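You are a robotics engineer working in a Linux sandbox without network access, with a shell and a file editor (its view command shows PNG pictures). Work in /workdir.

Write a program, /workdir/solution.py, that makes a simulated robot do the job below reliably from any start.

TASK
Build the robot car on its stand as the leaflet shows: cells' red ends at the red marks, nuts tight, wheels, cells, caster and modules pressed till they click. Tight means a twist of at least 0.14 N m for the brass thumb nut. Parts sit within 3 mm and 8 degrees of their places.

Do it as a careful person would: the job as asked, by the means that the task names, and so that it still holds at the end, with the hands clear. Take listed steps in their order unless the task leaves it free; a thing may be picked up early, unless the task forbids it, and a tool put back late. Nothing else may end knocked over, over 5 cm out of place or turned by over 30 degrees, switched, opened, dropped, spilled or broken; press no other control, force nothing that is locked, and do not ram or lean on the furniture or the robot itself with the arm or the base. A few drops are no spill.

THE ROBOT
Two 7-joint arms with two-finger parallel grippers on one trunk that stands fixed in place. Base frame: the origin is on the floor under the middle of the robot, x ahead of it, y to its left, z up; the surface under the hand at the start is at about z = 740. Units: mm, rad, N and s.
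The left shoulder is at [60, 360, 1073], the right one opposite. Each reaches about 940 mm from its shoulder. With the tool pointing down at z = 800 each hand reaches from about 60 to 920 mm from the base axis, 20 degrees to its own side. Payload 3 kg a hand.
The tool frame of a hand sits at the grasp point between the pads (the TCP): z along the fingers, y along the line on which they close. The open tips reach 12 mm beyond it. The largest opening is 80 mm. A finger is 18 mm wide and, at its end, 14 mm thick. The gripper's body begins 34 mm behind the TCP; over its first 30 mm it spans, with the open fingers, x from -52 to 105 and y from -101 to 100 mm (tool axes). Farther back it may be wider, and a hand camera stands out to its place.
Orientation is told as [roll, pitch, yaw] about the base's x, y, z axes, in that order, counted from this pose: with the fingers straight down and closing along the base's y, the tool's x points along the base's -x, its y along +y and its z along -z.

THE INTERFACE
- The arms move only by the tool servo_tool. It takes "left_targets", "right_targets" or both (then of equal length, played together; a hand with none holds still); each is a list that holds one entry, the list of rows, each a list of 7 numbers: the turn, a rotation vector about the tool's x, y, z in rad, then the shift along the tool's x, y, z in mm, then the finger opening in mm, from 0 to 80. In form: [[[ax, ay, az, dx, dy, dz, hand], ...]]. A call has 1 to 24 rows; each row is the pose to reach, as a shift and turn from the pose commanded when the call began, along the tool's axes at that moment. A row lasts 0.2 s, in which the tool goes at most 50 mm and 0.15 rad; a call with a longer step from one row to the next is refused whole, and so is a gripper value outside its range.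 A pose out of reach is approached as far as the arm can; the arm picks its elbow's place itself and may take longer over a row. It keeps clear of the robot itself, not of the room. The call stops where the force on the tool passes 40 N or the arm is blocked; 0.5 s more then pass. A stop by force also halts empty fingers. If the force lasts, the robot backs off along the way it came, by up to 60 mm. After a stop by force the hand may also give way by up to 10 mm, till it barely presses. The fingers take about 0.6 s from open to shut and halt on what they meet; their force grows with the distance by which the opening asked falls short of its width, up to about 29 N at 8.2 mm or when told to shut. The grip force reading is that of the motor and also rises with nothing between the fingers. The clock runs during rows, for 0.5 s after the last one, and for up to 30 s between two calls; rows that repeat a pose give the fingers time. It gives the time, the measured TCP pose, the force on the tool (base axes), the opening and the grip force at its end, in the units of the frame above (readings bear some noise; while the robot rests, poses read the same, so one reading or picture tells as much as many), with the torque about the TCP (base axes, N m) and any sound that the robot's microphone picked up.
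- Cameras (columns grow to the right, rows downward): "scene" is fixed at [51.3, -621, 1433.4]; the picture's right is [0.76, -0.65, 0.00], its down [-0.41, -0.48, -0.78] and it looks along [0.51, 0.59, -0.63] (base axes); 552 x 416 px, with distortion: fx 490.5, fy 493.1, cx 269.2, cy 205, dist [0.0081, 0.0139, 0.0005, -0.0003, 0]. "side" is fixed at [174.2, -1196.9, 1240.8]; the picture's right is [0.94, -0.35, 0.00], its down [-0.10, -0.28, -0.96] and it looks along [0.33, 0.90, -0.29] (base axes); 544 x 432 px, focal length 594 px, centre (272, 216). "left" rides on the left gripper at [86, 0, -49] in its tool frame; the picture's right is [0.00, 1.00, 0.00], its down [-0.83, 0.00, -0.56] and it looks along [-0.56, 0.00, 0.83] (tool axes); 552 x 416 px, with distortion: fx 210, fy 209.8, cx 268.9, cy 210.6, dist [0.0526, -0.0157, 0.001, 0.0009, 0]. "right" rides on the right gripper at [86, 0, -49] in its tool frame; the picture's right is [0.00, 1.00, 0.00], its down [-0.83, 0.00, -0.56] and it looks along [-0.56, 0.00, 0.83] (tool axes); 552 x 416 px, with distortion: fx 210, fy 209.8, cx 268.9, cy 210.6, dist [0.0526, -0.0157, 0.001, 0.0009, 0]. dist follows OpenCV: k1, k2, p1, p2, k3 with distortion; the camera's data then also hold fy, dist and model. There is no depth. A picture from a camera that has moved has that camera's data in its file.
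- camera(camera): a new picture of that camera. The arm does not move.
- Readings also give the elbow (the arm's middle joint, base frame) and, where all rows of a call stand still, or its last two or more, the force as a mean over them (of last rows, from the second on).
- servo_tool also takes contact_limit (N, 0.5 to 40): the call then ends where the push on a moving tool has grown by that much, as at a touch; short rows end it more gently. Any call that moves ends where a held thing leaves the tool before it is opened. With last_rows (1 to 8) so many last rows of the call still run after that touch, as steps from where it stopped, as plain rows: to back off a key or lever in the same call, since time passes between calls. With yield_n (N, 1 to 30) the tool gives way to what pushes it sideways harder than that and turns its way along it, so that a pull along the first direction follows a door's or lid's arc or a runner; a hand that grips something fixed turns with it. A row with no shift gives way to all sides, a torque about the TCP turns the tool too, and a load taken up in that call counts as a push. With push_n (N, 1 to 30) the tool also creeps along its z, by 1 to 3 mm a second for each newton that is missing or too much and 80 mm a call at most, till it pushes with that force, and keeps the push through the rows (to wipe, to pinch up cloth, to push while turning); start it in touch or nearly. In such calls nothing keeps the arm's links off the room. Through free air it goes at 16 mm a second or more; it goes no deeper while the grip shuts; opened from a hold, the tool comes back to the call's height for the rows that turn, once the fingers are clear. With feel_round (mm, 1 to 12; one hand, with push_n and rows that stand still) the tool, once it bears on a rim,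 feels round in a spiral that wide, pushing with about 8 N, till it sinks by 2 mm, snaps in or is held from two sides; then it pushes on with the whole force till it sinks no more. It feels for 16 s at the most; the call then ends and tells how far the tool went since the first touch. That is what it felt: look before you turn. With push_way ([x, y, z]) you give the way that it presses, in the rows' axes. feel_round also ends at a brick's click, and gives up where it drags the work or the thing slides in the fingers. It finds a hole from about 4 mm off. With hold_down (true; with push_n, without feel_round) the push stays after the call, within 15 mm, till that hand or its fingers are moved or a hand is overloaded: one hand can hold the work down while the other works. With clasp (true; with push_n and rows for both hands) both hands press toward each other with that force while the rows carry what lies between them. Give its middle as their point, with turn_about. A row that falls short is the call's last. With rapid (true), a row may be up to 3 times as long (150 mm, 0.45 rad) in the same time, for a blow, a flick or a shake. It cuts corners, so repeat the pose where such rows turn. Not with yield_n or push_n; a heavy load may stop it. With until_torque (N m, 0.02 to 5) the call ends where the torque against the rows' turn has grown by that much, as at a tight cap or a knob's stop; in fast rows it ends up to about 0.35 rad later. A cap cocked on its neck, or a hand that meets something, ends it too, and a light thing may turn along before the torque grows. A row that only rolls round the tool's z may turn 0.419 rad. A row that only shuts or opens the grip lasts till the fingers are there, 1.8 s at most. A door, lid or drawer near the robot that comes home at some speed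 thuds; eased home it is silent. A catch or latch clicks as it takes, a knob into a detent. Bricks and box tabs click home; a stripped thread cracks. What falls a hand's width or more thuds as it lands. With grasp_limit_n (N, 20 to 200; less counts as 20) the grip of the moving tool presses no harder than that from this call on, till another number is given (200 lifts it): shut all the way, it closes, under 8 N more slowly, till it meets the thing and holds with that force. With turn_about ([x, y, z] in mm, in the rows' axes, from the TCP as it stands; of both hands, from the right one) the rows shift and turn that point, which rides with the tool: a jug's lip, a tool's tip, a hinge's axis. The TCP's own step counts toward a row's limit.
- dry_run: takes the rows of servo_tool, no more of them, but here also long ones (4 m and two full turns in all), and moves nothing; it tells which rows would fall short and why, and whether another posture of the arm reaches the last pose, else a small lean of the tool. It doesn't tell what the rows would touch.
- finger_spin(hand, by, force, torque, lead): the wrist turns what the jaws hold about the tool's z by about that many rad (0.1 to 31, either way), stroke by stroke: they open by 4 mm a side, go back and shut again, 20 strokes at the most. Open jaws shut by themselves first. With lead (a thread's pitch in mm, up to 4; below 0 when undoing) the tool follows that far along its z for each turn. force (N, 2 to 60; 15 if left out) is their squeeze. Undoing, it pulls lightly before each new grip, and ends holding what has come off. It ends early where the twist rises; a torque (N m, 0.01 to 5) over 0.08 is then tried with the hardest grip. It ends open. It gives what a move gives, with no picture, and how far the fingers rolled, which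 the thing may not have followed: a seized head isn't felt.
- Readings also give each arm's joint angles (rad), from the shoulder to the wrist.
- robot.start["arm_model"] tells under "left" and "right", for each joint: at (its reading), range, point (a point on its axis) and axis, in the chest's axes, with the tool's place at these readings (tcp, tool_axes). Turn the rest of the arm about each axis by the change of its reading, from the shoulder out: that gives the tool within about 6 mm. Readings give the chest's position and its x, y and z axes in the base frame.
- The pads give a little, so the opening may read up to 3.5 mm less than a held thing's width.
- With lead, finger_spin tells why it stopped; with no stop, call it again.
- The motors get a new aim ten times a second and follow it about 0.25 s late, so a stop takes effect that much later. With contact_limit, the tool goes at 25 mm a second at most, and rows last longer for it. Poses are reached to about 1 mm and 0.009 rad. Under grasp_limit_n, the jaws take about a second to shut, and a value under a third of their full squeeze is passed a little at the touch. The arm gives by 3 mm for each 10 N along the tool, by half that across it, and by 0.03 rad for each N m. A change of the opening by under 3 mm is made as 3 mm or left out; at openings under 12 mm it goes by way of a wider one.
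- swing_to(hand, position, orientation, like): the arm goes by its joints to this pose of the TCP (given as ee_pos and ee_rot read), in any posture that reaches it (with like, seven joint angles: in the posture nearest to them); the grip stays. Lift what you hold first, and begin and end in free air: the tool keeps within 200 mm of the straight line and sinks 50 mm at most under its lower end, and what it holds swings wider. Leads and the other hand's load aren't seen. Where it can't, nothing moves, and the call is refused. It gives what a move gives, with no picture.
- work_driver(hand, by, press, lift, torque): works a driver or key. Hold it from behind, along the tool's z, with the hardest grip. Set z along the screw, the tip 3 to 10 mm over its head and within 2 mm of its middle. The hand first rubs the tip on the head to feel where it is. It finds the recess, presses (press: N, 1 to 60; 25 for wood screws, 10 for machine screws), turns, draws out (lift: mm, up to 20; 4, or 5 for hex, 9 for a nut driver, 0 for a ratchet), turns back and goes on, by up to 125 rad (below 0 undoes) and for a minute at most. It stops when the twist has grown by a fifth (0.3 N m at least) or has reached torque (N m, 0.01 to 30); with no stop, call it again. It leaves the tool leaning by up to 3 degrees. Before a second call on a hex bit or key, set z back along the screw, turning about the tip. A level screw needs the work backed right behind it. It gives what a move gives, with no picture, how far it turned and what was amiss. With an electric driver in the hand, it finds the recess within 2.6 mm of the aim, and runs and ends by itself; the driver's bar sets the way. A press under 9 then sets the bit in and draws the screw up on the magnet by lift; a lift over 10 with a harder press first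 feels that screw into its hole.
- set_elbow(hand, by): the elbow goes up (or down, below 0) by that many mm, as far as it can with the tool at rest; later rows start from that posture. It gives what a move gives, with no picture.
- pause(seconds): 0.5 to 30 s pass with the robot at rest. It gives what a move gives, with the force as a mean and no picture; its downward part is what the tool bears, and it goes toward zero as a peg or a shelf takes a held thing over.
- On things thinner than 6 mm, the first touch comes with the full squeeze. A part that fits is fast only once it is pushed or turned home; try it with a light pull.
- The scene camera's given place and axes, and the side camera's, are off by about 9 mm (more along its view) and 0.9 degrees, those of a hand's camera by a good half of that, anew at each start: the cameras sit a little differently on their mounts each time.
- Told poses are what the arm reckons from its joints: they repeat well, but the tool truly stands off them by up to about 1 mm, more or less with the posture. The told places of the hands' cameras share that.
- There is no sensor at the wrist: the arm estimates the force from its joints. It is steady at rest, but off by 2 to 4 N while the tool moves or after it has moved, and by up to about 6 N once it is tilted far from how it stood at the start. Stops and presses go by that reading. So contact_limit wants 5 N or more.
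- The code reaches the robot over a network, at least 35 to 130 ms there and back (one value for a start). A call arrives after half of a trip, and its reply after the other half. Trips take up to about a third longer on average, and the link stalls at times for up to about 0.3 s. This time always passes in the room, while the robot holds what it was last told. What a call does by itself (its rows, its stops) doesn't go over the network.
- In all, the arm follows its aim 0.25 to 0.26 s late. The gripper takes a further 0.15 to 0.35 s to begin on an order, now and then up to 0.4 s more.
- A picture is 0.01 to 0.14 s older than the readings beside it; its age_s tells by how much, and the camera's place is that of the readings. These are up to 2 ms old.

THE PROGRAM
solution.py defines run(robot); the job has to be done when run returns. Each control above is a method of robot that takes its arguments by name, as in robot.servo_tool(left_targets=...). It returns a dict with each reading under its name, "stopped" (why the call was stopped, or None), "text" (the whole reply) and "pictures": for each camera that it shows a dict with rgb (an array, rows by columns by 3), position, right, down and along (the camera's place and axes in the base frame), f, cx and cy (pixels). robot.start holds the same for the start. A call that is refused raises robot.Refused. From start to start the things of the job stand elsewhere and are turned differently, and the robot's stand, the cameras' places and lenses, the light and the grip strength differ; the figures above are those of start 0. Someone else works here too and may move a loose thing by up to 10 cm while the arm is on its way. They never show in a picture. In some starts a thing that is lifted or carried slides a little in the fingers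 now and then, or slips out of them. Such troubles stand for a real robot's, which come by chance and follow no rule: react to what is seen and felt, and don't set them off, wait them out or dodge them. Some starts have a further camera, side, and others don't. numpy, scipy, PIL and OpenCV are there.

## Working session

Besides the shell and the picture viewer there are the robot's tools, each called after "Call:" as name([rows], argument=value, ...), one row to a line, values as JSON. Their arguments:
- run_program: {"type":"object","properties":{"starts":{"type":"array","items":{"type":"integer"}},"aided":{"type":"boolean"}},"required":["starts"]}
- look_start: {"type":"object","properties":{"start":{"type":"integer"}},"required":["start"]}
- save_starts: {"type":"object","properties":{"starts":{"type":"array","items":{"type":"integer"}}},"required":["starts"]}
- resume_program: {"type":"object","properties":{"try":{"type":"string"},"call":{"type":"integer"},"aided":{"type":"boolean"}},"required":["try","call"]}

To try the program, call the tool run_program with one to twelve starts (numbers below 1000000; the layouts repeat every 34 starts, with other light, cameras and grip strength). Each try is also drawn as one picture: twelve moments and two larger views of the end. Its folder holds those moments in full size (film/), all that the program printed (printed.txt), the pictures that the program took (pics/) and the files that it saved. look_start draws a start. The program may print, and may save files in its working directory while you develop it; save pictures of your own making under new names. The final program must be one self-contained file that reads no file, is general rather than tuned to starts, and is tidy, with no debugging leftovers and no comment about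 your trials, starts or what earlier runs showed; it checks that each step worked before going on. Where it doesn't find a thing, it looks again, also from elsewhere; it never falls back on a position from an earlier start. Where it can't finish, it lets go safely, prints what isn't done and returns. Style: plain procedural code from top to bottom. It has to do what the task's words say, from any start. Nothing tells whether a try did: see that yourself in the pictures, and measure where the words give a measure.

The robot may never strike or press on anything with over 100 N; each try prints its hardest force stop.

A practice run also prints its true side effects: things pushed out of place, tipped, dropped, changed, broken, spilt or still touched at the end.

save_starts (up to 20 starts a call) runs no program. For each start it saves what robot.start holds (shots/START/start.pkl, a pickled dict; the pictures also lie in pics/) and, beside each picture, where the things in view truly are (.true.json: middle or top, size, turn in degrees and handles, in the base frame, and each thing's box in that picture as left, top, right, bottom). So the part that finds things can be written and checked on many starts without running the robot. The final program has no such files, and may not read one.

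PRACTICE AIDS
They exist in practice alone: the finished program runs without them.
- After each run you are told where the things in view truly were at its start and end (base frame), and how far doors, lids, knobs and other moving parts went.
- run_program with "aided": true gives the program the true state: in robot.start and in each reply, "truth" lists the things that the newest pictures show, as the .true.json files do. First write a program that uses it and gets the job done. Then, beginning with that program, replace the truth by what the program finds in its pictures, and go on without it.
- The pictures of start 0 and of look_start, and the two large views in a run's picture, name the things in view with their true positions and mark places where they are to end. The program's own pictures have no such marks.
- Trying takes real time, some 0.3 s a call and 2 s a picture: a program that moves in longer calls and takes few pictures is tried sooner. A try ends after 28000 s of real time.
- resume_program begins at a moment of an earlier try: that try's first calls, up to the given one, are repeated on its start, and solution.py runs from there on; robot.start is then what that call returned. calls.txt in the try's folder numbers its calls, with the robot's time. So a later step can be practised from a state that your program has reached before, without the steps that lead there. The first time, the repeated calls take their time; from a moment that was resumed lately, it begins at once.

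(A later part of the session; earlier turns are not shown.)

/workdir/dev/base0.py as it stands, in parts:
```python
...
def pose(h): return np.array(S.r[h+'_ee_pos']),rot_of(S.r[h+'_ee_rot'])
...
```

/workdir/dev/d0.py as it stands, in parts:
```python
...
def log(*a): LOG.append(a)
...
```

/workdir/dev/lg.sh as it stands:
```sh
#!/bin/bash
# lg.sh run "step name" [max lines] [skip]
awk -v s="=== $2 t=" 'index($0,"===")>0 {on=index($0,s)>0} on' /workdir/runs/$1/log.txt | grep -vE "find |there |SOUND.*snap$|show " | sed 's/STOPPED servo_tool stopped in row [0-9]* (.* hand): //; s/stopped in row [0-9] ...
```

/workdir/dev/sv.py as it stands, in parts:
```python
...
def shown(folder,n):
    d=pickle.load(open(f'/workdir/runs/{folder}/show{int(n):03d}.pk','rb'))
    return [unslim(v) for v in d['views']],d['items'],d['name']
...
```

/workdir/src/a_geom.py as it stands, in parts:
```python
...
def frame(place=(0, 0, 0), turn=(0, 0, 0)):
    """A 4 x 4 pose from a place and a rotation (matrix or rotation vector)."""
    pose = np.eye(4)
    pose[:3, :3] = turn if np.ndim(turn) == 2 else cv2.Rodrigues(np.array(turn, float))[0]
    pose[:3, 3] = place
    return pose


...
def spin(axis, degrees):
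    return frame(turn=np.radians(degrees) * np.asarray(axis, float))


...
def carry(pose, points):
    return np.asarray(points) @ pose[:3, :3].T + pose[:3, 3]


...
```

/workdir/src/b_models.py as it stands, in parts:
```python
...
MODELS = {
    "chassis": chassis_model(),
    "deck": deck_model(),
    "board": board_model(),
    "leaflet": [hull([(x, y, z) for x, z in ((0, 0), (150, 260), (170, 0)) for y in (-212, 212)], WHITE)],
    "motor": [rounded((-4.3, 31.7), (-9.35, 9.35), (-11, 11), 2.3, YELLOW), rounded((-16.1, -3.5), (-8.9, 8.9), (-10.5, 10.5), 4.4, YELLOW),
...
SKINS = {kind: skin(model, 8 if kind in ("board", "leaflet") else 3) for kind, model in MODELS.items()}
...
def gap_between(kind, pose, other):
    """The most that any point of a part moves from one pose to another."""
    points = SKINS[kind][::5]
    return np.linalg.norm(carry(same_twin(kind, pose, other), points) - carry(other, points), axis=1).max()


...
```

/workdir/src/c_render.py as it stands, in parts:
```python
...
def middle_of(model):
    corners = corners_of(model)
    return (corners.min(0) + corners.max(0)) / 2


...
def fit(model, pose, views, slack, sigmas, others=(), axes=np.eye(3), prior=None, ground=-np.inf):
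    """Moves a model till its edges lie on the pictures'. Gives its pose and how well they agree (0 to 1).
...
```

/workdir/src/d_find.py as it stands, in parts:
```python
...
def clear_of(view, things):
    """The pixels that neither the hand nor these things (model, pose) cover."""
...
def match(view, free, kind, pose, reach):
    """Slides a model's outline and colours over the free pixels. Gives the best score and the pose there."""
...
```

View /workdir/v/s.png

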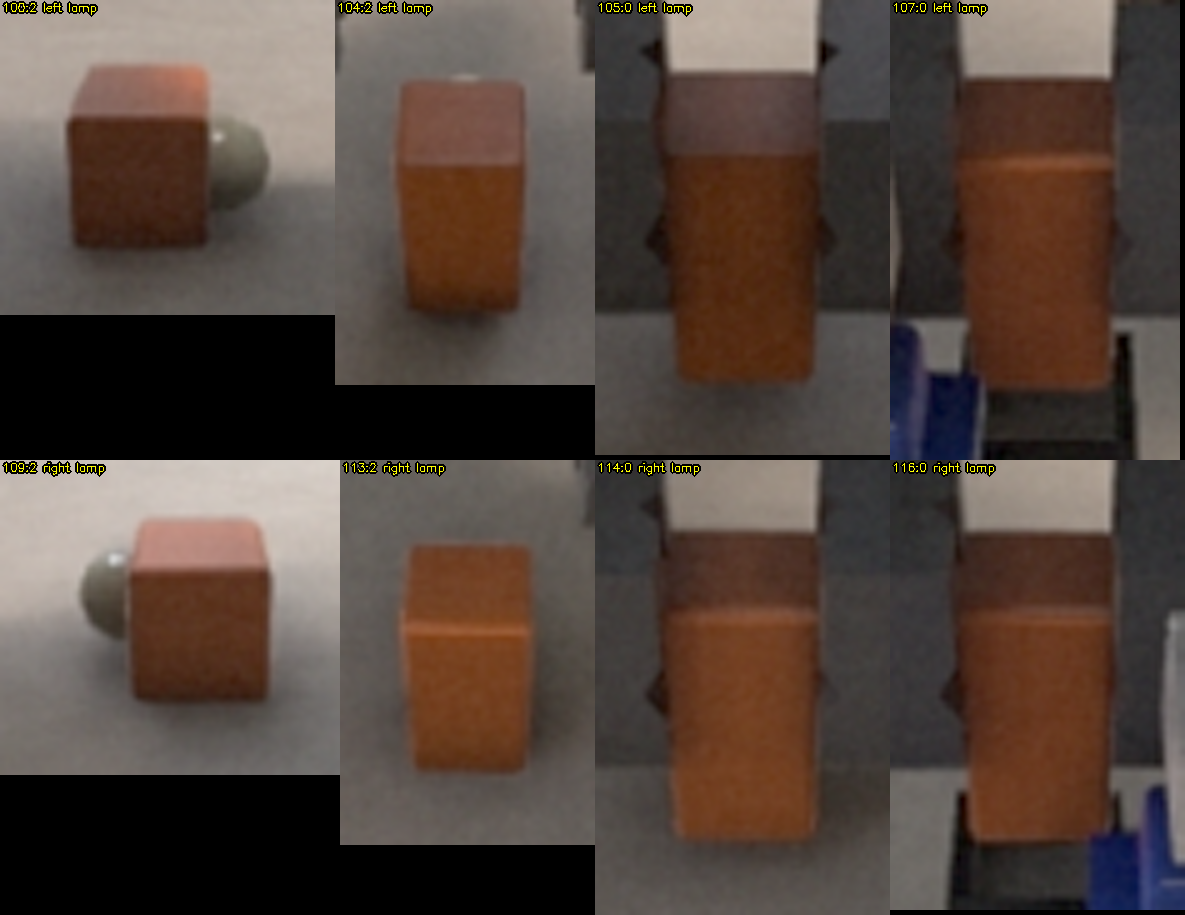

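```bash
cd /workdir/dev; cat d0.py | head -40; cat > t32.py <<'EOF'
# look-alike test on all hover views
from sv import *
import re,glob,multiprocessing as mp
def flips(kind):
    m=middle_of(MODELS[kind]) if kind!='lamp' else np.array([0,0,10.45])
    return [frame(m)@spin(a,180)@frame(-m) for a in (X,Y,Z)]
def job(a):
    folder,n,line=a
    vs,items,name=shown(folder,n);kind,pose=items[0];others=[(MODELS[k],p) for k,p in items[1:]]
    out=[]
    frees=[clear_of(v,others) for v in vs]
    for f in [np.eye(4)]+flips(kind):
        p=pose@f
        if f[0,0]+f[1,1]+f[2,2]<2 and gap_between(kind,p,pose)<1.5: out.append('   -     ');continue
        g=carry(p,SKINS[kind])[:,2].min()
        p,ag=fit(MODELS[kind],p,vs,(2,2,1,3,3,4),(2,1.5,1.2,1,1),others,ground=g)
        m=np.mean([match(v,fr,kind,p,1)[0] for v,fr in zip(vs,frees)])
        out.append(f'{ag:.2f}/{m:.2f}')
    return f'{folder[-2:]} {n:3d} {kind:10s} '+' '.join(out)
if __name__=='__main__':
    jobs=[]
    for folder in sorted(glob.glob('/workdir/runs/020_*')):
        L=open(folder+'/log.txt').read().split('\n')
        for i,l in enumerate(L):
            if ' hover ' in l: jobs.append((folder.split('/')[-1],int(L[i+1].split()[-1]),l))
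    print(len(jobs))
    with mp.Pool(2) as P: open('t32.txt','w').write('\n'.join(P.map(job,jobs)))
EOF
export OMP_NUM_THREADS=1 OPENBLAS_NUM_THREADS=1; time python t32.py; sort -k3,3 -s t32.txt | grep -E "lamp|buzzer|caster"
```

```text
import sys,glob,pickle,time,json
for f in sorted(glob.glob('/workdir/src/*.py')): exec(compile(open(f).read(),f,'exec'))
LOG=[]
def log(*a): LOG.append(a)
np.set_printoptions(precision=2,suppress=True,linewidth=170)
N=frame((86,0,-49),Rotation.from_matrix(np.array([[0,1,0],[-.8268,0,-.5625],[-.5625,0,.8268]]).T).as_matrix())
def load(s,pat):
    return [pickle.load(open(f,'rb')) for f in sorted(glob.glob(f'/workdir/runs/010_start{s}/*{pat}.pkl'))]
def truth(s): return json.load(open(f'/workdir/shots/{s%34}/pics/000_scene.true.json'))['things']
from scipy.spatial.transform import Rotation as Rot
MOUNTS=pickle.load(open('/workdir/dev/mounts.pkl','rb'))
def V(s,pat): return [dict(view_of(p,frame(*p['tool']),MOUNTS[s,p['hand']],p['gap']),p=p) for p in load(s,pat)]
def tile(ims,out,W=1900):
    rows=[];cur=[]
    for i in ims:
        if cur and sum(c.shape[1] for c in cur)+i.shape[1]>W: rows.append(cur);cur=[]
        cur.append(i)
    rows.append(cur);R=[]
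    W=max(sum(c.shape[1] for c in r) for r in rows)
    for r in rows:
        h=max(c.shape[0] for c in r);a=np.zeros((h,W,3),np.uint8);x=0
        for c in r: a[:c.shape[0],x:x+c.shape[1]]=c;x+=c.shape[1]
        R.append(a)
    cv2.imwrite('/workdir/v/'+out+'.png',np.vstack(R))
def overlay(v,things,z=4,margin=10,win=None,text=None,lines=True):
    lens=v['lens'];items=items_in(v,*things[0],things[1:])
    if win is None: win=window_of(lens,carry(items[0][1],corners_of(items[0][0])),margin)
    img=v['rgb'][win[1]:win[3],win[0]:win[2]]
    if not img.size: return np.zeros((10,10,3),np.uint8)
    img=(255*(np.clip(cv2.resize(img,None,fx=z,fy=z,interpolation=cv2.INTER_CUBIC),0,255)/255)**0.7).astype(np.uint8)
    ys,xs=np.mgrid[:img.shape[0],:img.shape[1]]
    uv=np.stack([(xs+0.5+0.5)/z-0.5+win[0],(ys+0.5+0.5)/z-0.5+win[1]],-1)
    fl=cv2.undistortPoints(uv.reshape(-1,1,2),lens['matrix'],lens['dist']).reshape(1,*xs.shape,2)
    M=lens['matrix'].copy();M[:2,2]=(M[:2,2]-win[:2]+0.5)*z-0.5;M[0,0]*=z;M[1,1]*=z
    L=dict(matrix=M,dist=lens['dist'],rays=np.stack([fl[...,0],fl[...,1],np.ones(fl.shape[:3])]).astype(np.float32),size=np.array(xs.shape[::-1]))
    lab=draw(L,items,np.r_[0,0,L['size']],1)['label'][0]
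    e=np.zeros(lab.shape,bool);e[1:]|=lab[1:]!=lab[:-1];e[:,1:]|=lab[:,1:]!=lab[:,:-1]
    if lines: img[e]=(img[e]*0.35+np.array([0,255,60])*0.65).astype(np.uint8)
    img=img[::-1,::-1,::-1].copy()
    if text: cv2.putText(img,text,(2,11),0,.38,(0,0,0),3);cv2.putText(img,text,(2,11),0,.38,(0,255,255),1)
230
35  60 buzzer     0.85/1.00 0.65/0.86 0.65/0.82    -     
35 103 buzzer     0.85/0.95 0.32/0.68 0.32/0.65    -     
35 107 buzzer     0.90/1.06 0.36/0.71 0.36/0.68    -     
38  91 buzzer     0.84/1.15 0.31/0.65 0.31/0.62    -     
38  95 buzzer     0.92/1.06 0.29/0.70 0.29/0.68    -     
40 327 buzzer     0.76/0.92 0.38/0.74 0.38/0.67    -     
40 330 buzzer     0.89/1.14 0.28/0.68 0.28/0.66    -     
40 334 buzzer     0.94/1.14 0.36/0.77 0.36/0.80    -     
40 343 buzzer     0.90/1.10 0.33/0.70 0.33/0.72    -     
48 117 buzzer     0.86/1.07 0.54/0.86 0.54/0.81    -     
48 121 buzzer     0.90/1.03 0.22/0.67 0.22/0.65    -     
48 125 buzzer     0.93/1.05 0.34/0.64 0.34/0.61    -     
50 106 buzzer     0.90/1.10 0.49/0.83 0.49/0.77    -     
50 110 buzzer     0.92/1.11 0.26/0.65 0.26/0.62    -     
50 114 buzzer     0.94/1.09 0.24/0.68 0.24/0.71    -     
35   2 caster     0.79/0.82 0.34/0.47 0.34/0.47    -     
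35   6 caster     0.85/0.85 0.54/0.73 0.54/0.73    -     
35   7 caster     0.83/0.87 0.53/0.78 0.53/0.78    -     
35   8 caster     0.83/0.86 0.51/0.78 0.51/0.78    -     
38   2 caster     0.63/0.74 0.30/0.44 0.30/0.44    -     
38   6 caster     0.84/0.85 0.55/0.81 0.55/0.81    -     
40   2 caster     0.77/0.96 0.68/0.94 0.68/0.94    -     
42   4 caster     0.73/0.76 0.41/0.59 0.41/0.59    -     
42   8 caster     0.74/0.83 0.45/0.72 0.45/0.72    -     
42   9 caster     0.83/0.83 0.45/0.72 0.45/0.72    -     
42  10 caster     0.82/0.83 0.51/0.73 0.51/0.73    -     
42  12 caster     0.85/0.78 0.51/0.70 0.51/0.70    -     
42  13 caster     0.84/0.77 0.50/0.70 0.50/0.70    -     
42  14 caster     0.85/0.78 0.51/0.71 0.51/0.71    -     
42  15 caster     0.83/0.77 0.56/0.69 0.56/0.69    -     
48  21 caster     0.83/0.67 0.60/0.63 0.60/0.63    -     
48  24 caster     0.76/0.75 0.47/0.69 0.47/0.69    -     
50   5 caster     0.76/0.81 0.31/0.60 0.31/0.60    -     
50   9 caster     0.85/0.85 0.49/0.71 0.49/0.71    -     
35 112 lamp       0.78/1.01 0.85/1.02 0.78/0.94 0.77/0.93
35 116 lamp       0.79/1.13 0.80/1.15 0.74/1.01 0.74/0.99
35 121 lamp       0.77/1.10 0.79/1.12 0.72/1.00 0.74/0.98
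35 130 lamp       0.75/1.09 0.75/1.11 0.68/0.99 0.71/0.97
35 137 lamp       0.79/1.10 0.80/1.12 0.72/0.98 0.73/0.96
35 146 lamp       0.74/1.10 0.74/1.12 0.68/0.95 0.70/0.93
35 153 lamp       0.74/1.11 0.77/1.13 0.70/0.96 0.71/0.94
35 160 lamp       0.70/1.09 0.72/1.14 0.67/0.95 0.69/0.92
35 169 lamp       0.79/1.13 0.79/1.16 0.72/0.98 0.72/0.95
35 176 lamp       0.75/1.11 0.77/1.13 0.69/0.96 0.70/0.94
35 183 lamp       0.71/1.14 0.73/1.17 0.65/1.00 0.69/1.00
35 192 lamp       0.80/1.15 0.82/1.17 0.75/1.02 0.77/1.01
35 201 lamp       0.77/1.16 0.81/1.18 0.72/1.02 0.74/1.01
35 210 lamp       0.78/1.14 0.81/1.17 0.74/1.03 0.75/1.01
35 217 lamp       0.82/1.16 0.84/1.18 0.76/1.03 0.78/1.01
35 226 lamp       0.82/1.16 0.83/1.17 0.76/1.03 0.79/1.01
35 235 lamp       0.82/1.15 0.83/1.17 0.76/1.02 0.79/1.00
35 242 lamp       0.80/1.15 0.81/1.17 0.74/1.02 0.77/1.00
35 251 lamp       0.80/1.15 0.82/1.16 0.74/1.02 0.76/1.01
35 260 lamp       0.80/1.14 0.81/1.16 0.74/1.01 0.78/1.00
35 269 lamp       0.78/1.16 0.78/1.18 0.72/1.03 0.75/1.02
35 278 lamp       0.81/1.15 0.83/1.17 0.75/1.03 0.79/1.01
35 287 lamp       0.83/1.15 0.85/1.16 0.76/1.04 0.78/1.02
35 296 lamp       0.82/1.13 0.82/1.16 0.75/1.03 0.78/1.01
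35 305 lamp       0.80/1.15 0.80/1.16 0.74/1.03 0.76/1.01
35 314 lamp       0.81/1.16 0.82/1.18 0.74/1.03 0.77/1.03
35 323 lamp       0.79/1.16 0.81/1.17 0.73/1.03 0.76/1.00
35 332 lamp       0.79/1.15 0.80/1.17 0.72/1.02 0.77/1.01
38 100 lamp       0.82/0.98 0.68/0.91 0.75/0.94 0.76/0.94
38 104 lamp       0.86/1.07 0.85/1.08 0.77/0.94 0.79/0.90
38 109 lamp       0.64/0.91 0.81/0.99 0.75/0.91 0.74/0.93
38 113 lamp       0.70/1.12 0.72/1.13 0.65/0.98 0.72/0.98
38 122 lamp       0.72/1.11 0.77/1.13 0.67/0.96 0.70/0.97
38 131 lamp       0.72/1.11 0.75/1.12 0.67/0.96 0.68/0.97
38 140 lamp       0.73/1.12 0.74/1.14 0.69/0.97 0.73/0.97
38 147 lamp       0.69/1.09 0.73/1.14 0.66/0.98 0.71/0.97
38 156 lamp       0.69/1.11 0.75/1.15 0.68/0.98 0.69/0.97
38 166 lamp       0.74/0.89 0.75/0.90 0.84/1.00 0.70/0.78
38 175 lamp       0.75/0.91 0.74/0.92 0.83/1.00 0.70/0.78
38 184 lamp       0.69/0.90 0.70/0.92 0.82/1.04 0.68/0.82
38 193 lamp       0.73/0.90 0.74/0.91 0.84/0.99 0.68/0.78
38 202 lamp       0.70/0.88 0.72/0.91 0.82/1.00 0.64/0.76
38 211 lamp       0.71/0.90 0.72/0.92 0.82/1.00 0.65/0.77
40 348 lamp       0.81/1.03 0.70/0.98 0.76/0.97 0.73/0.97
40 352 lamp       0.79/1.08 0.81/1.09 0.72/0.93 0.73/0.91
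40 357 lamp       0.84/1.06 0.65/0.98 0.77/1.02 0.75/0.99
40 360 lamp       0.84/1.03 0.65/0.96 0.77/0.99 0.76/0.97
40 363 lamp       0.84/1.04 0.66/0.97 0.77/1.01 0.75/0.98
40 366 lamp       0.84/1.04 0.65/0.96 0.75/1.01 0.75/0.99
40 369 lamp       0.84/1.04 0.64/0.96 0.75/1.01 0.74/0.99
40 372 lamp       0.85/1.05 0.66/0.97 0.77/1.01 0.76/0.99
40 375 lamp       0.84/1.06 0.65/0.97 0.76/1.01 0.75/0.99
40 378 lamp       0.84/1.05 0.65/0.96 0.77/1.01 0.75/0.99
40 381 lamp       0.84/1.05 0.66/0.96 0.77/1.00 0.76/0.99
40 384 lamp       0.84/1.06 0.63/0.98 0.74/1.02 0.72/0.99
40 387 lamp       0.82/1.05 0.61/0.97 0.72/1.01 0.71/0.99
40 390 lamp       0.83/1.04 0.66/0.95 0.78/0.98 0.76/0.97
40 393 lamp       0.83/1.04 0.67/0.95 0.78/0.99 0.77/0.97
40 396 lamp       0.86/1.04 0.67/0.96 0.77/1.01 0.76/0.99
42 105 lamp       0.74/1.10 0.62/0.99 0.65/1.00 0.66/0.99
42 109 lamp       0.87/1.10 0.84/1.11 0.75/0.97 0.80/0.94
42 114 lamp       0.84/1.04 0.68/1.00 0.76/0.99 0.76/1.00
42 118 lamp       0.84/1.10 0.80/1.11 0.73/0.97 0.77/0.94
48 130 lamp       0.78/1.05 0.78/1.04 0.75/0.98 0.74/0.95
48 134 lamp       0.81/1.13 0.80/1.14 0.70/0.96 0.72/0.95
48 139 lamp       0.76/1.02 0.76/1.01 0.75/0.96 0.72/0.92
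48 143 lamp       0.84/1.13 0.83/1.14 0.75/0.99 0.79/0.96
50 119 lamp       0.81/1.04 0.76/1.03 0.72/0.96 0.70/0.94
50 123 lamp       0.87/1.11 0.84/1.11 0.78/0.97 0.80/0.93
50 128 lamp       0.84/1.10 0.84/1.09 0.81/1.02 0.82/1.00
50 132 lamp       0.88/1.11 0.85/1.11 0.77/0.95 0.80/0.93
real	1m24.423s
user	2m25.163s
sys	0m0.748s
```

```bash
cd /workdir/dev; cat > t33.py <<'EOF'
import collections,numpy as np
M=collections.defaultdict(list)
for l in open('t32.txt'):
    p=l.split();v=[sum(map(float,x.split('/')))/2 if '/' in x else -1 for x in p[3:]]
    M[p[2]].append((round(v[0]-max(v[1:]),3),p[0],p[1],int(np.argmax(v[1:])),round(v[0],2)))
for k,m in M.items():
    m.sort();print(k,len(m),'median',m[len(m)//2][0],'worst',m[:4] if k!='lamp' else '')
EOF
python t33.py; cd ..; grep -h "there " runs/020_*/log.txt | awk '{printf "%s ", $3}' | tr ' ' '\n' | sort -n | awk 'NR<=40{printf "%s ",$0}'; echo; for s in 35 38 40 42 48 50; do echo "$s: $(grep -h SETBACK runs/020_start$s/log.txt | cut -d' ' -f2- | cut -c1-60 | sort | uniq -c | tr '\n' ';' | sed 's/SETBACK //g; s/  */ /g')"; done
```

```text
caster 19 median 0.205 worst [(0.055, '40', '2', 0, 0.86), (0.135, '48', '21', 0, 0.75), (0.165, '38', '6', 0, 0.84), (0.175, '42', '15', 0, 0.8)]
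cell 18 median 0.145 worst [(0.03, '50', '19', 1, 0.7), (0.1, '40', '9', 1, 0.78), (0.105, '40', '12', 1, 0.78), (0.11, '40', '23', 1, 0.78)]
motor 12 median 0.43 worst [(0.31, '48', '41', 1, 0.84), (0.35, '40', '214', 1, 0.9), (0.35, '40', '219', 1, 0.9), (0.36, '35', '23', 1, 0.9)]
wheel 23 median 0.07 worst [(-0.085, '48', '60', 0, 0.88), (-0.07, '35', '37', 0, 0.92), (-0.06, '35', '46', 0, 0.94), (-0.005, '40', '237', 0, 0.94)]
deck 7 median 0.5 worst [(0.415, '42', '58', 0, 0.84), (0.485, '50', '55', 0, 0.84), (0.49, '35', '54', 0, 0.84), (0.5, '40', '242', 0, 0.84)]
buzzer 15 median 0.475 worst [(0.17, '35', '60', 0, 0.93), (0.265, '48', '117', 0, 0.97), (0.28, '40', '327', 0, 0.84), (0.34, '50', '106', 0, 1.0)]
servo 14 median 0.43 worst [(0.22, '42', '79', 0, 0.66), (0.26, '40', '257', 1, 0.83), (0.365, '42', '75', 0, 0.85), (0.395, '48', '80', 0, 0.96)]
controller 8 median 0.365 worst [(0.245, '40', '310', 2, 0.89), (0.325, '35', '82', 2, 0.92), (0.35, '42', '84', 2, 0.93), (0.35, '48', '98', 2, 0.9)]
radio 16 median 0.44 worst [(0.135, '35', '89', 0, 1.0), (0.135, '48', '108', 0, 1.01), (0.14, '35', '94', 0, 1.01), (0.145, '40', '315', 0, 0.95)]
lamp 71 median -0.015 worst 
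driver 7 median 0.31 worst [(0.27, '48', '148', 2, 0.91), (0.305, '35', '341', 2, 0.9), (0.31, '42', '123', 2, 0.95), (0.31, '50', '137', 2, 0.93)]
sonar 10 median 0.48 worst [(0.4, '35', '350', 0, 0.85), (0.41, '42', '132', 0, 0.93), (0.41, '50', '148', 0, 0.86), (0.435, '38', '229', 2, 1.02)]
nut 10 median 0.09 worst [(0.08, '40', '252', 0, 0.98), (0.085, '40', '247', 0, 0.98), (0.085, '42', '70', 0, 0.96), (0.09, '38', '54', 0, 0.91)]
-0.07 0.12 0.13 0.24 0.56 0.56 0.65 0.67 0.69 0.70 0.70 0.71 0.73 0.73 0.76 0.77 0.77 0.77 0.78 0.78 0.79 0.80 0.80 0.82 0.82 0.82 0.83 0.85 0.86 0.86 0.88 0.88 0.89 0.89 0.89 0.90 0.92 0.92 0.93 0.93 
35:  1 it has been moved; 9 it has slid in the fingers; 1 it lies otherwise than thought; 1 it slipped out of the fingers; 19 it would not go in; 2 the fingers did not take it as planned;
38:  2 it has slid in the fingers; 1 it lies otherwise than thought; 10 it would not go in;
40:  9 it is not where it was; 3 it lies otherwise than thought; 3 it slipped out of the fingers; 1 it would not go in; 5 no clear way for the arm; 1 outer it can't be found; 14 the robot refused: it found no way there; nothing mo;
42:  2 it has been moved; 1 it lies otherwise than thought; 6 the fingers did not take it as planned;
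48:  3 it lies otherwise than thought; 1 it would not go in;
50:  1 it has been moved; 1 it is not where it was; 5 it lies otherwise than thought; 1 it would not go in;
```

```bash
cd /workdir; for s in 35 42 50; do echo "--- $s"; grep -B5 -A8 "it has been moved" runs/020_start$s/log.txt | cut -c1-150; done
```

```text
--- 35
489 PLAN set right ASKEW lean 25>25 w 21.3 cost 18 (816.5 28.6 740.0) (460.0 30.0 740.0)
499 find nut 0.81
499 found 0.41 [-2.5 3.0 0.6 | -0.1 0.1 0.0]
501 there -0.07
501 show 59
501 SETBACK it has been moved
502 PLAN set right  lean -20>-20 w 13.6 cost 4 (857.0 -62.2 746.9) (455.2 -38.2 746.9)
509 find buzzer 0.98
509 found 0.89 [-1.2 -0.1 -1.5 | -0.1 1.4 0.1]
511 there 0.93
511 hover 0.87 [-0.0 0.2 0.1 | 0.1 -0.2 0.1]
511 show 60
513 down False [-0.0 -0.1 -0.3 | -0.0 -0.1 0.2] (0.8 -2.2 1.8)
514 shut 13.20 13.60 [-0.0 -0.1 -0.3 | -0.0 -0.1 0.2] (1.0 -1.9 1.5)
--- 42
31 PLAN set right ASKEW lean 25>25 w 19 cost 22 (836.8 -3.4 746.9) (416.4 -9.4 746.9)
41 find buzzer 0.90
41 found 0.81 [1.6 -0.6 0.3 | -0.2 2.4 0.1]
43 there 0.12
43 show 2
43 SETBACK it has been moved
44 PLAN set right ASKEW lean 25>25 w 19 cost 25 (838.5 -3.5 746.3) (416.7 -9.4 746.9)
51 find buzzer 0.86
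51 found 0.80 [0.4 0.1 -0.2 | 0.2 -0.4 -0.2]
53 there 0.13
53 show 3
53 SETBACK it has been moved
54 === caster t=109 cpu=54 real=207
54 PLAN set left  lean 0>24 w 18.7 cost 10 (644.5 268.0 759.9) (414.2 60.5 752.7)
64 find caster 0.82
64 found 0.75 [-0.6 0.6 -0.6 | 0.4 0.9 0.0]
66 there 0.77
66 hover 0.73 [-0.1 0.1 -0.0 | 0.3 0.3 0.0]
66 show 4
68 down False [-0.4 0.1 -0.1 | 0.1 0.1 -0.1] (0.8 -0.7 0.5)
--- 50
293 PLAN set right  lean 27>-63 w 57.7 cost 2 (806.0 -158.0 740.0) (457.7 -79.9 769.0)
299 find wheel 0.98
299 found 0.71 [0.3 -1.5 -0.5 | 0.2 -0.2 0.0]
301 there 0.24
301 show 34
301 SETBACK it has been moved
302 PLAN set right  lean 27>-63 w 57.7 cost 5 (807.2 -157.0 739.5) (457.7 -79.9 769.0)
309 find wheel 0.45
309 show 35
309 SETBACK it is not where it was
310 PLAN set left  lean 27>-63 w 57.7 cost 2 (879.8 408.9 740.0) (457.7 79.9 769.0)
319 find wheel 1.01
319 found 0.77 [1.2 -1.1 1.0 | 0.1 0.1 -0.0]
321 there 1.13
```

```bash
cd /workdir/dev; export OMP_NUM_THREADS=1 OPENBLAS_NUM_THREADS=1; python sv.py 020_start35 59 020_start42/2 020_start50/34 020_start50/35 -z 2 -m 45
```

```text
(no output)
```

View /workdir/v/s.png

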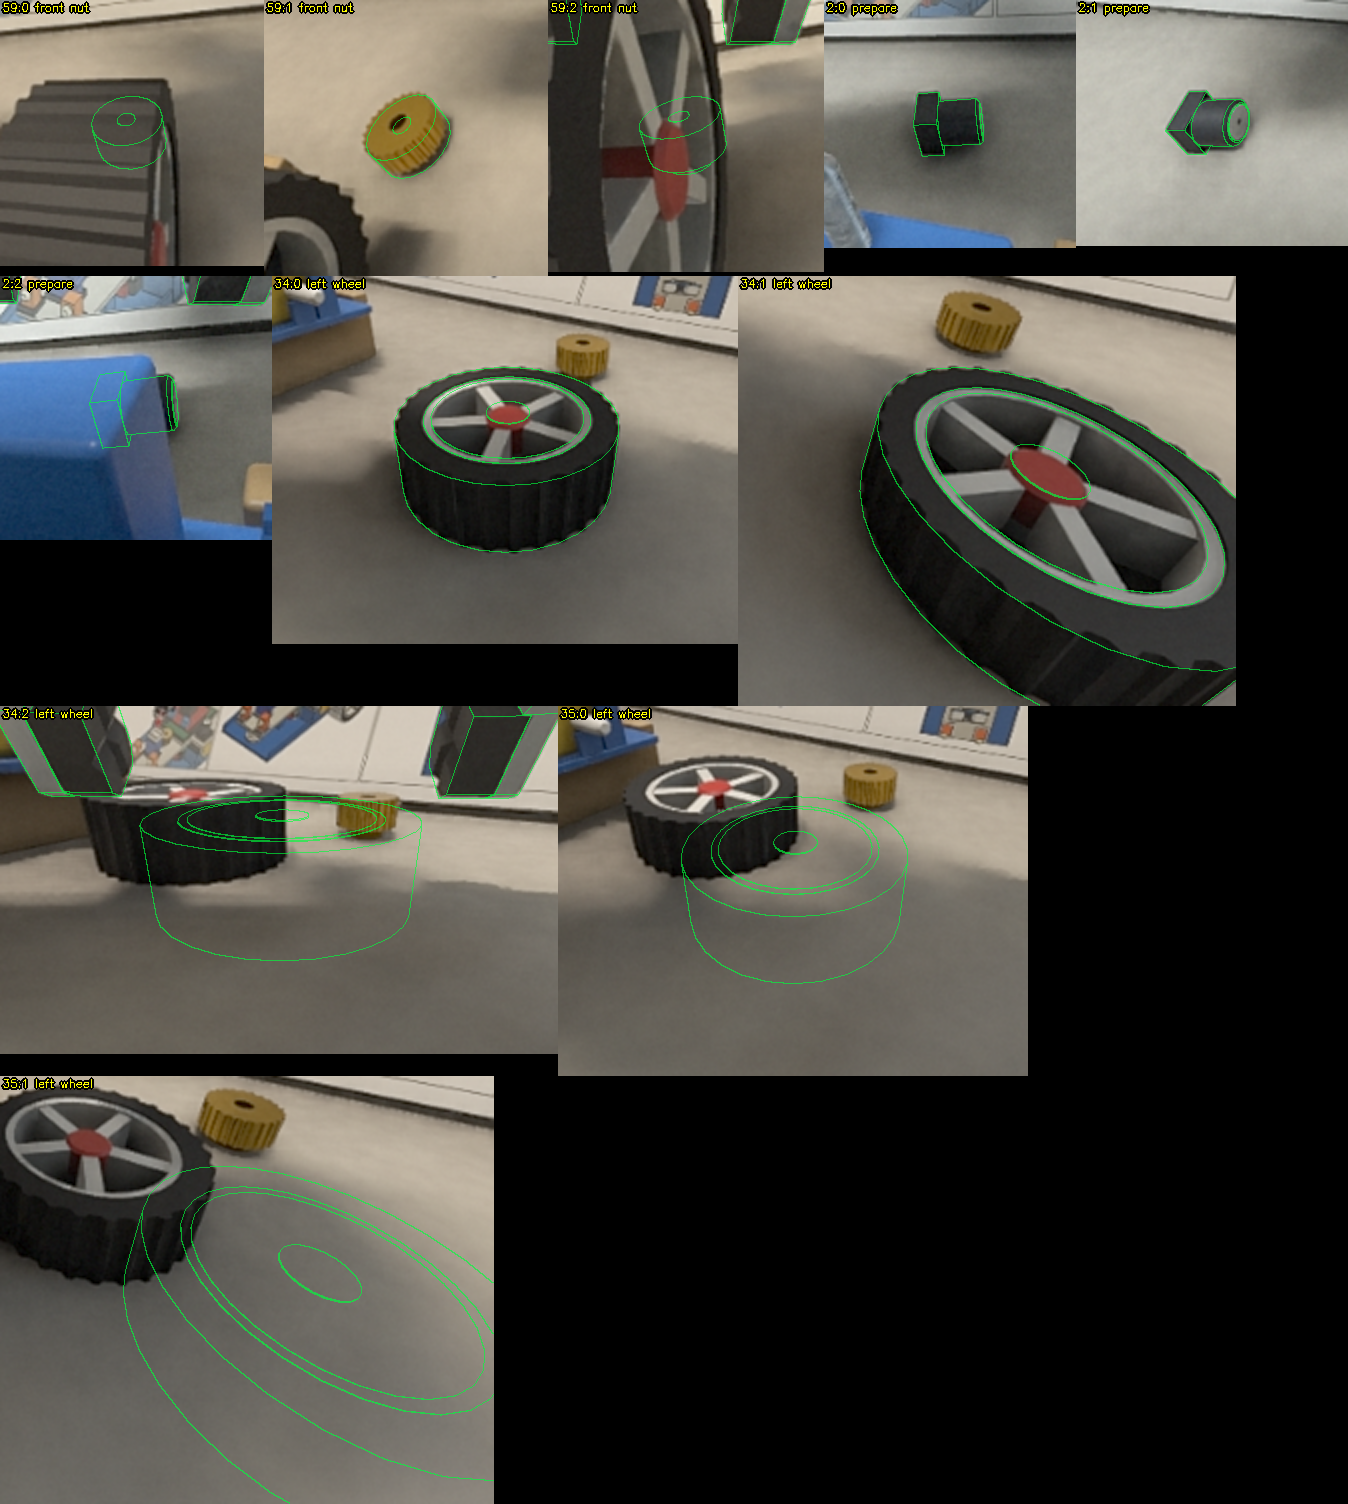

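```bash
cd /workdir; for s in 50 48; do for n in "left cell" "right cell"; do W=130 dev/lg.sh 020_start$s "$n" 60 | grep -vE "down |hover |base |first "; done; done
```

```text
117 === left cell t=184 cpu=46 real=283
117 PLAN fit left  lean -7>-7 w 17.8 cost 9 (585.3 222.2 748.9) (781.4 -7.2 776.6)
124 found 0.61 [-0.4 -0.3 0.4 | 0 0.3 0.8]
129 shut 16.80 17.80 [-1.1 -0.2 -0.1 | 0.3 0.2 0.2] (1.3 1.2 1.5)
138 load 0.81 px 0.27 [0.2 0 -0.2 | 0 -0.2 -0.1] tight 0.59 [0 -0.1 -0.8 | 0 0.6 0.0]
140 load 0.76 px 0.99 [0.6 0.1 0 | 0 -1.1 0.1] tight 0.47 [0 -0.3 -0.3 | -0.1 0.4 0.5]
143 aim [-0.5 -0.2 1.0 | 0.2 0.2 -0.1] (-0.2 1.5 -0.2)
144 in False (1.1 0 6.8) (1.3 1.1 0.0)
149 touch False (-2.2 1.0 25.0) (0.4 0.3 0.9)
150   press 5 None (-2.8 1.2 15.4) (0.7 1.1 0.8) 0.00
151   press 9 None (-3.4 1.3 7.6) (0.1 2.0 0.1) 0.00
152   press 13 None (-3.1 1.4 5.9) (-1.4 1.5 4.2) 0.00
153   press 17 None (-3.0 1.1 3.8) (-0.2 0.9 6.3) 0.00
154   press 21 None (-3.2 1.5 -0.3) (0.8 -0.8 7.3) 0.00
155   eased (-4.4 2.3 1.0) (0.6 0.8 0.5)
162 check 0.81 [1.8 0.4 1.0 | 0 0.4 0.2]
162 RESULT left cell fast True clicks 1 home True
162 === right cell t=245 cpu=51 real=355
162 PLAN fit left  lean 21>26 w 17.8 cost 13 (588.0 366.4 748.8) (780.7 -32.3 776.0)
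169 found 0.67 [-0.2 1.2 0.2 | 0 0.1 0.0]
174 shut 17.20 17.80 [-0.4 -0.2 0.7 | 0 0.2 0.1] (0 0.3 1.4)
184 load 0.36 px 6.51 [2.8 0.3 0.9 | -0.1 1.4 -0.3] tight 0.33 [2.8 0 0.1 | 0 0 0.1]
186 load 0.53 px 8.21 [1.6 0 2.2 | 0 -0.5 0] tight 0.30 [1.5 -0.2 2.1 | 0 -0.2 0.1]
189 aim [0.4 -0.1 0.5 | -0.4 0.3 0.4] (-0.6 1.7 0.1)
190 in False (-0.1 -0.1 10.2) (-0.4 1.9 1.0)
195 touch False (-2.2 0.1 21.3) (-0.1 0.5 0.7)
196   press 5 None (-3.7 0.4 7.9) (0.9 0.1 0.5) 0.00
197   press 9 None (-3.6 0 5.9) (0.4 0 2.3) 0.00
198   press 13 None (-3.7 0.7 4.5) (-0.3 0.1 5.2) 0.00
199   press 17 None (-3.2 0.2 3.7) (-2.6 0.1 9.0) 0.00
200   press 21 None (-3.2 0.2 3.7) (-4.2 1.3 13.3) 0.00
201   press 25 None (-3.1 -0.1 3.6) (-9.8 2.6 21.2) 0.00
202   press 30 None (-3.1 -0.3 3.5) (-12.2 2.5 27.0) 0.00
203   eased (-4.5 3.3 4.3) (0.3 -0.2 -0.1)
206 touch False (-6.6 3.7 9.5) (0.3 0.7 0.1)
207   press 5 None (-7.3 3.6 3.7) (0.6 1.3 4.1) 0.00
208   press 9 None (-7.2 3.6 3.6) (-4.6 2.5 9.0) 0.00
209   press 13 None (-7.1 3.3 3.5) (-7.8 4.0 12.8) 0.00
210   press 17 None (-7.1 3.2 3.5) (-10.5 4.0 17.3) 0.00
211   press 21 None (-7.0 2.8 3.2) (-15.8 5.1 22.4) 0.00
212   press 25 None (-7.0 2.7 3.2) (-17.1 4.0 25.4) 0.00
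213   press 30 None (-6.9 2.6 3.1) (-23.2 5.8 30.9) 0.00
214   eased (-6.7 8.7 3.7) (-0.5 0.9 1.0)
221 check 0.64 [1.1 0.4 5.0 | 0 -7.6 1.9]
221 RESULT right cell fast False clicks 0 home False
217 === left cell t=417 cpu=142 real=614
217 PLAN fit left  lean -9>-0 w 17.8 cost 8 (395.5 338.5 752.6) (682.5 41.9 776.1)
226 found 0.57 [-1.6 -0.5 -3.7 | 0 9.1 -0.1]
226 SETBACK it lies otherwise than thought
226 PLAN fit left  lean 0>-0 w 17.8 cost 8 (395.9 339.6 748.7) (682.5 41.9 776.1)
232 found 0.58 [0.4 0.1 0.8 | 0 -2.6 -0.1]
237 shut 16.80 17.80 [0.5 -0.5 0 | 0 0.1 0.3] (-0.2 1.2 0.5)
246 load 0.85 px 0.82 [1.5 0 -0.6 | 0 0.6 -0.2] tight 0.79 [0.1 0 0 | 0 -1.1 -0.1]
248 load 0.73 px 0.87 [0.6 -0.1 0 | 0 -0.6 -0.1] tight 0.72 [0 -0.1 0 | 0 -1.8 0]
250 aim [0 0.3 0.1 | 0.1 0 0.2] (-0.6 1.1 1.0)
251 in True (0.1 -0.3 9.2) (0.3 1.9 0.7)
252 feel it sank and bears again, or is held from two sides (2.1 -0.4 3.5) (0.4 1.1 1.9)
257 touch True (0.4 0.1 3.8) (-0.2 1.3 0.1)
258   press 5 None (0.6 -0.2 1.8) (-1.2 1.0 4.2) 0.00
259   press 9 None (0.3 0.2 -0.4) (-0.6 1.3 9.3) 0.00
260   eased (0.1 0.5 -0.2) (-0.3 1.5 0.9)
267 check 0.85 [1.1 0.2 -1.0 | 0 1.8 0]
267 RESULT left cell fast True clicks 1 home True
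267 === right cell t=490 cpu=149 real=707
267 PLAN fit left  lean 1>-15 w 17.8 cost 6 (486.6 432.9 746.2) (681.0 17.2 775.3)
274 found 0.55 [0.2 0.5 3.3 | 0 -1.0 0.8]
279 shut 16.80 17.80 [0.1 -0.1 -0.5 | 0.2 0.1 0.0] (0.6 0.6 -0.4)
288 load 0.84 px 0.38 [0.4 0 -0.1 | 0 -0.1 0.1] tight 0.79 [0.1 0.1 0.5 | 0 -0.4 -0.1]
290 load 0.66 px 5.47 [-0.5 0 -1.8 | 0 -4.6 -0.1] tight 0.62 [-0.4 0 -1.6 | 0 -4.7 -0.2]
293 aim [0 0.9 0.4 | 0.1 -0.2 0] (-0.2 0.7 -3.0)
294 in False (0.5 0.5 10.4) (-0.1 0.2 -3.1)
299 touch True (0.3 0.3 5.3) (-0.2 1.0 1.1)
300   press 5 None (0 0 5.1) (-1.1 1.5 5.3) 0.00
301   press 9 None (0.5 -0.3 -0.2) (-0.7 2.7 6.1) 0.00
302   eased (-0.1 0.3 -0.3) (0.9 1.5 2.0)
309 check 0.80 [1.1 -0.2 -0.9 | 0 2.0 -0.6]
309 RESULT right cell fast True clicks 1 home True
```

```bash
cd /workdir; cat > dev/t34.py <<'EOF'
import re,glob,sys,collections,numpy as np
np.set_printoptions(precision=1,suppress=True,linewidth=200)
C=collections.defaultdict(list);F=collections.defaultdict(list);E=collections.defaultdict(list)
for f in sorted(sum([glob.glob(f'/workdir/runs/{a}_start*/log.txt') for a in sys.argv[1:]],[])):
    s=f.split('/')[-2].split('start')[1];name=None
    for l in open(f):
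        if '===' in l: name=l.split('=== ')[1].split(' t=')[0]
        v=[float(x) for x in re.findall(r'-?\d+\.\d+',l)]
        if ' check ' in l: C[name].append(v[:7])
        if re.match(r'\d+ in ',l): F[name].append(f"{s}:{v[2]:.0f}")
        if re.match(r'\d+ feel ',l) and len(v)>5: F[name][-1]+=f"F({v[-6]:.1f},{v[-5]:.1f},{v[-4]:.1f})"
for n in C:
    a=np.array(C[n]);print(f'{n:12s}',len(a),'ag',np.round(np.median(a[:,0]),2),'med',np.median(a[:,1:],0),'sd',a[:,1:].std(0))
for n in F: print(f'{n:12s}',' '.join(F[n])[:330])
EOF
python dev/t34.py 020
```

```text
caster       6 ag 0.9 med [-0.1  0.1  0.5  0.1 -0.2  0. ] sd [0.2 0.1 1.2 0.4 0.5 0. ]
left cell    6 ag 0.84 med [ 1.2  0.1 -0.3  0.   1.8  0. ] sd [0.2 0.2 2.1 0.  2.3 0.5]
right cell   5 ag 0.8 med [ 1.1 -0.2 -0.4  0.   1.6 -0.3] sd [0.1 0.3 2.3 0.  3.7 1.1]
left motor   6 ag 0.72 med [-0.1  0.2  0.2  0.2 -1.  -0.1] sd [0.4 0.2 1.1 0.4 1.3 0.3]
right motor  6 ag 0.71 med [0.3 0.1 0.7 0.3 2.2 0.1] sd [0.2 0.1 0.3 0.7 1.6 0.2]
left wheel   6 ag 0.66 med [-0.2  1.2  0.2  0.1  0.1  0. ] sd [0.3 0.4 0.4 1.4 0.2 0. ]
right wheel  6 ag 0.65 med [ 0.2 -0.7  0.   1.5 -0.7  0. ] sd [0.2 1.6 0.6 1.5 0.4 0. ]
deck         6 ag 0.81 med [ 0.6  0.4  0.9 -0.1  0.2 -0.1] sd [0.3 0.3 0.7 0.5 0.8 0.3]
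servo        5 ag 0.79 med [-0.1  0.1  1.7  0.1  0.5 -0.2] sd [1.2 0.6 2.4 1.8 1.3 0.3]
controller   6 ag 0.78 med [ 0.2  0.1  0.2  0.2 -0.9  0.1] sd [0.3 0.1 0.4 0.6 0.8 0.3]
radio        6 ag 0.84 med [ 0.1  0.3  0.8  0.8 -0.6  0.2] sd [1.3 0.4 2.  0.5 1.6 0.4]
buzzer       5 ag 0.84 med [-1.1 -0.1  0.8 -0.6  2.  -0.7] sd [1.4 0.6 0.6 1.4 3.4 1.2]
driver       6 ag 0.84 med [-0.4 -0.2  1.5  0.3  0.1  0.3] sd [0.2 0.2 0.4 0.6 0.9 0.3]
sonar        5 ag 0.61 med [ 1.1 -0.3  0.3  0.3 -2.2 -0.1] sd [0.2 0.2 0.4 1.4 0.5 0.5]
front nut    5 ag 0.57 med [-1.1 -0.4 -0.5 -1.1  3.   0. ] sd [0.2 0.4 0.3 1.3 2.1 0. ]
rear nut     5 ag 0.7 med [-0.8  0.5 -0.1 -0.2  0.2  0. ] sd [0.7 0.6 0.8 2.  0.9 0. ]
left lamp    5 ag 0.77 med [-1.3  1.2 -0.9  1.9 -0.1  1.3] sd [0.3 1.  1.5 2.2 2.2 0.7]
right lamp   3 ag 0.83 med [-0.9 -1.   0.1 -2.4  0.5 -0.6] sd [0.2 0.7 1.2 1.2 0.1 0.3]
caster       35:5 38:3 40:2 42:2 48:2 50:1
left cell    35:9F(2.0,-0.1,3.3) 38:10F(2.0,-0.5,3.4) 40:14F(2.7,-1.7,7.6) 40:7 42:11F(2.8,0.3,4.7) 48:9F(2.1,-0.4,3.5) 50:7
right cell   35:10 38:11 42:10 48:10 50:10
left motor   35:4 38:4 40:6 42:4 48:11 50:4
right motor  35:5 38:4 40:5 42:4 48:4 50:6
left wheel   35:0 38:0 40:0 42:0 48:0 50:0
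right wheel  35:-1 38:1 40:-1 42:0 48:0 50:0
deck         35:-0 38:0 40:4F(3.2,-1.2,1.9) 42:18F(-0.8,-0.9,2.4) 42:3 48:0 50:3F(0.8,1.9,0.9)
servo        35:1 35:3 35:2 35:2 38:2 42:3 48:2 50:2
controller   35:0 35:4 38:2 40:6 42:2 42:5 42:6 48:2F(0.9,0.8,2.2) 48:5F(1.5,0.8,2.3) 48:5F(-0.6,-0.3,2.6) 48:2F(0.4,0.4,2.2) 48:2F(2.1,0.7,2.6) 48:6 50:2 50:2F(-0.2,-1.3,2.3) 50:3F(1.1,-1.8,3.1) 50:4F(-2.0,-0.9,1.9)
radio        35:1 38:2 40:6F(-1.8,2.6,2.3) 42:2 48:2 50:2
buzzer       35:2 38:2 40:8F(-8.7,-2.0,6.8) 40:7F(-9.3,0.5,5.7) 40:5F(-6.7,-2.2,3.6) 40:2 48:2 50:2
left lamp    35:1 35:2 35:3 35:0 35:-0 35:4 35:0 35:0 35:1 35:2 35:3 35:5F(-5.5,2.2,-2.4) 35:3 35:0 35:2 35:4 35:1 35:3 35:4 35:1 35:2 35:3 35:1 38:2 40:1 42:4F(-2.9,-0.7,0.8) 48:1 50:4F(-2.4,0.2,1.9)
right lamp   35:3 35:5F(-2.8,0.2,-2.6) 35:3 35:3 35:3 35:5F(-2.4,0.2,-2.0) 35:2 35:3 35:3 35:3 35:1 35:4 35:7 35:4 35:7 35:1 35:-0 35:1 35:1 35:1 35:0 35:0 35:1 35:1 35:1 35:0 35:4 35:3 35:1 35:2 35:1 35:1 35:1 35:2 35:3 35:8 35:6 35:1 35:4 35:9 38:2 38:4F(-0.1,2.9,2.2) 38:2 38:3 38:4F(-2.0,0.8,1.4) 38:2 38:3 38:6F(-4.1,7.0,5.4) 38:6F(-3.4,-
driver       35:5 38:4 40:11 42:4 48:4 50:3
sonar        35:0 38:2 42:0 48:0 50:0
front nut    38:6 40:3 42:12 48:13F(-0.9,-0.6,5.1) 50:5
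rear nut     38:6 40:4 42:13F(1.1,0.2,5.2) 48:5 50:6
```

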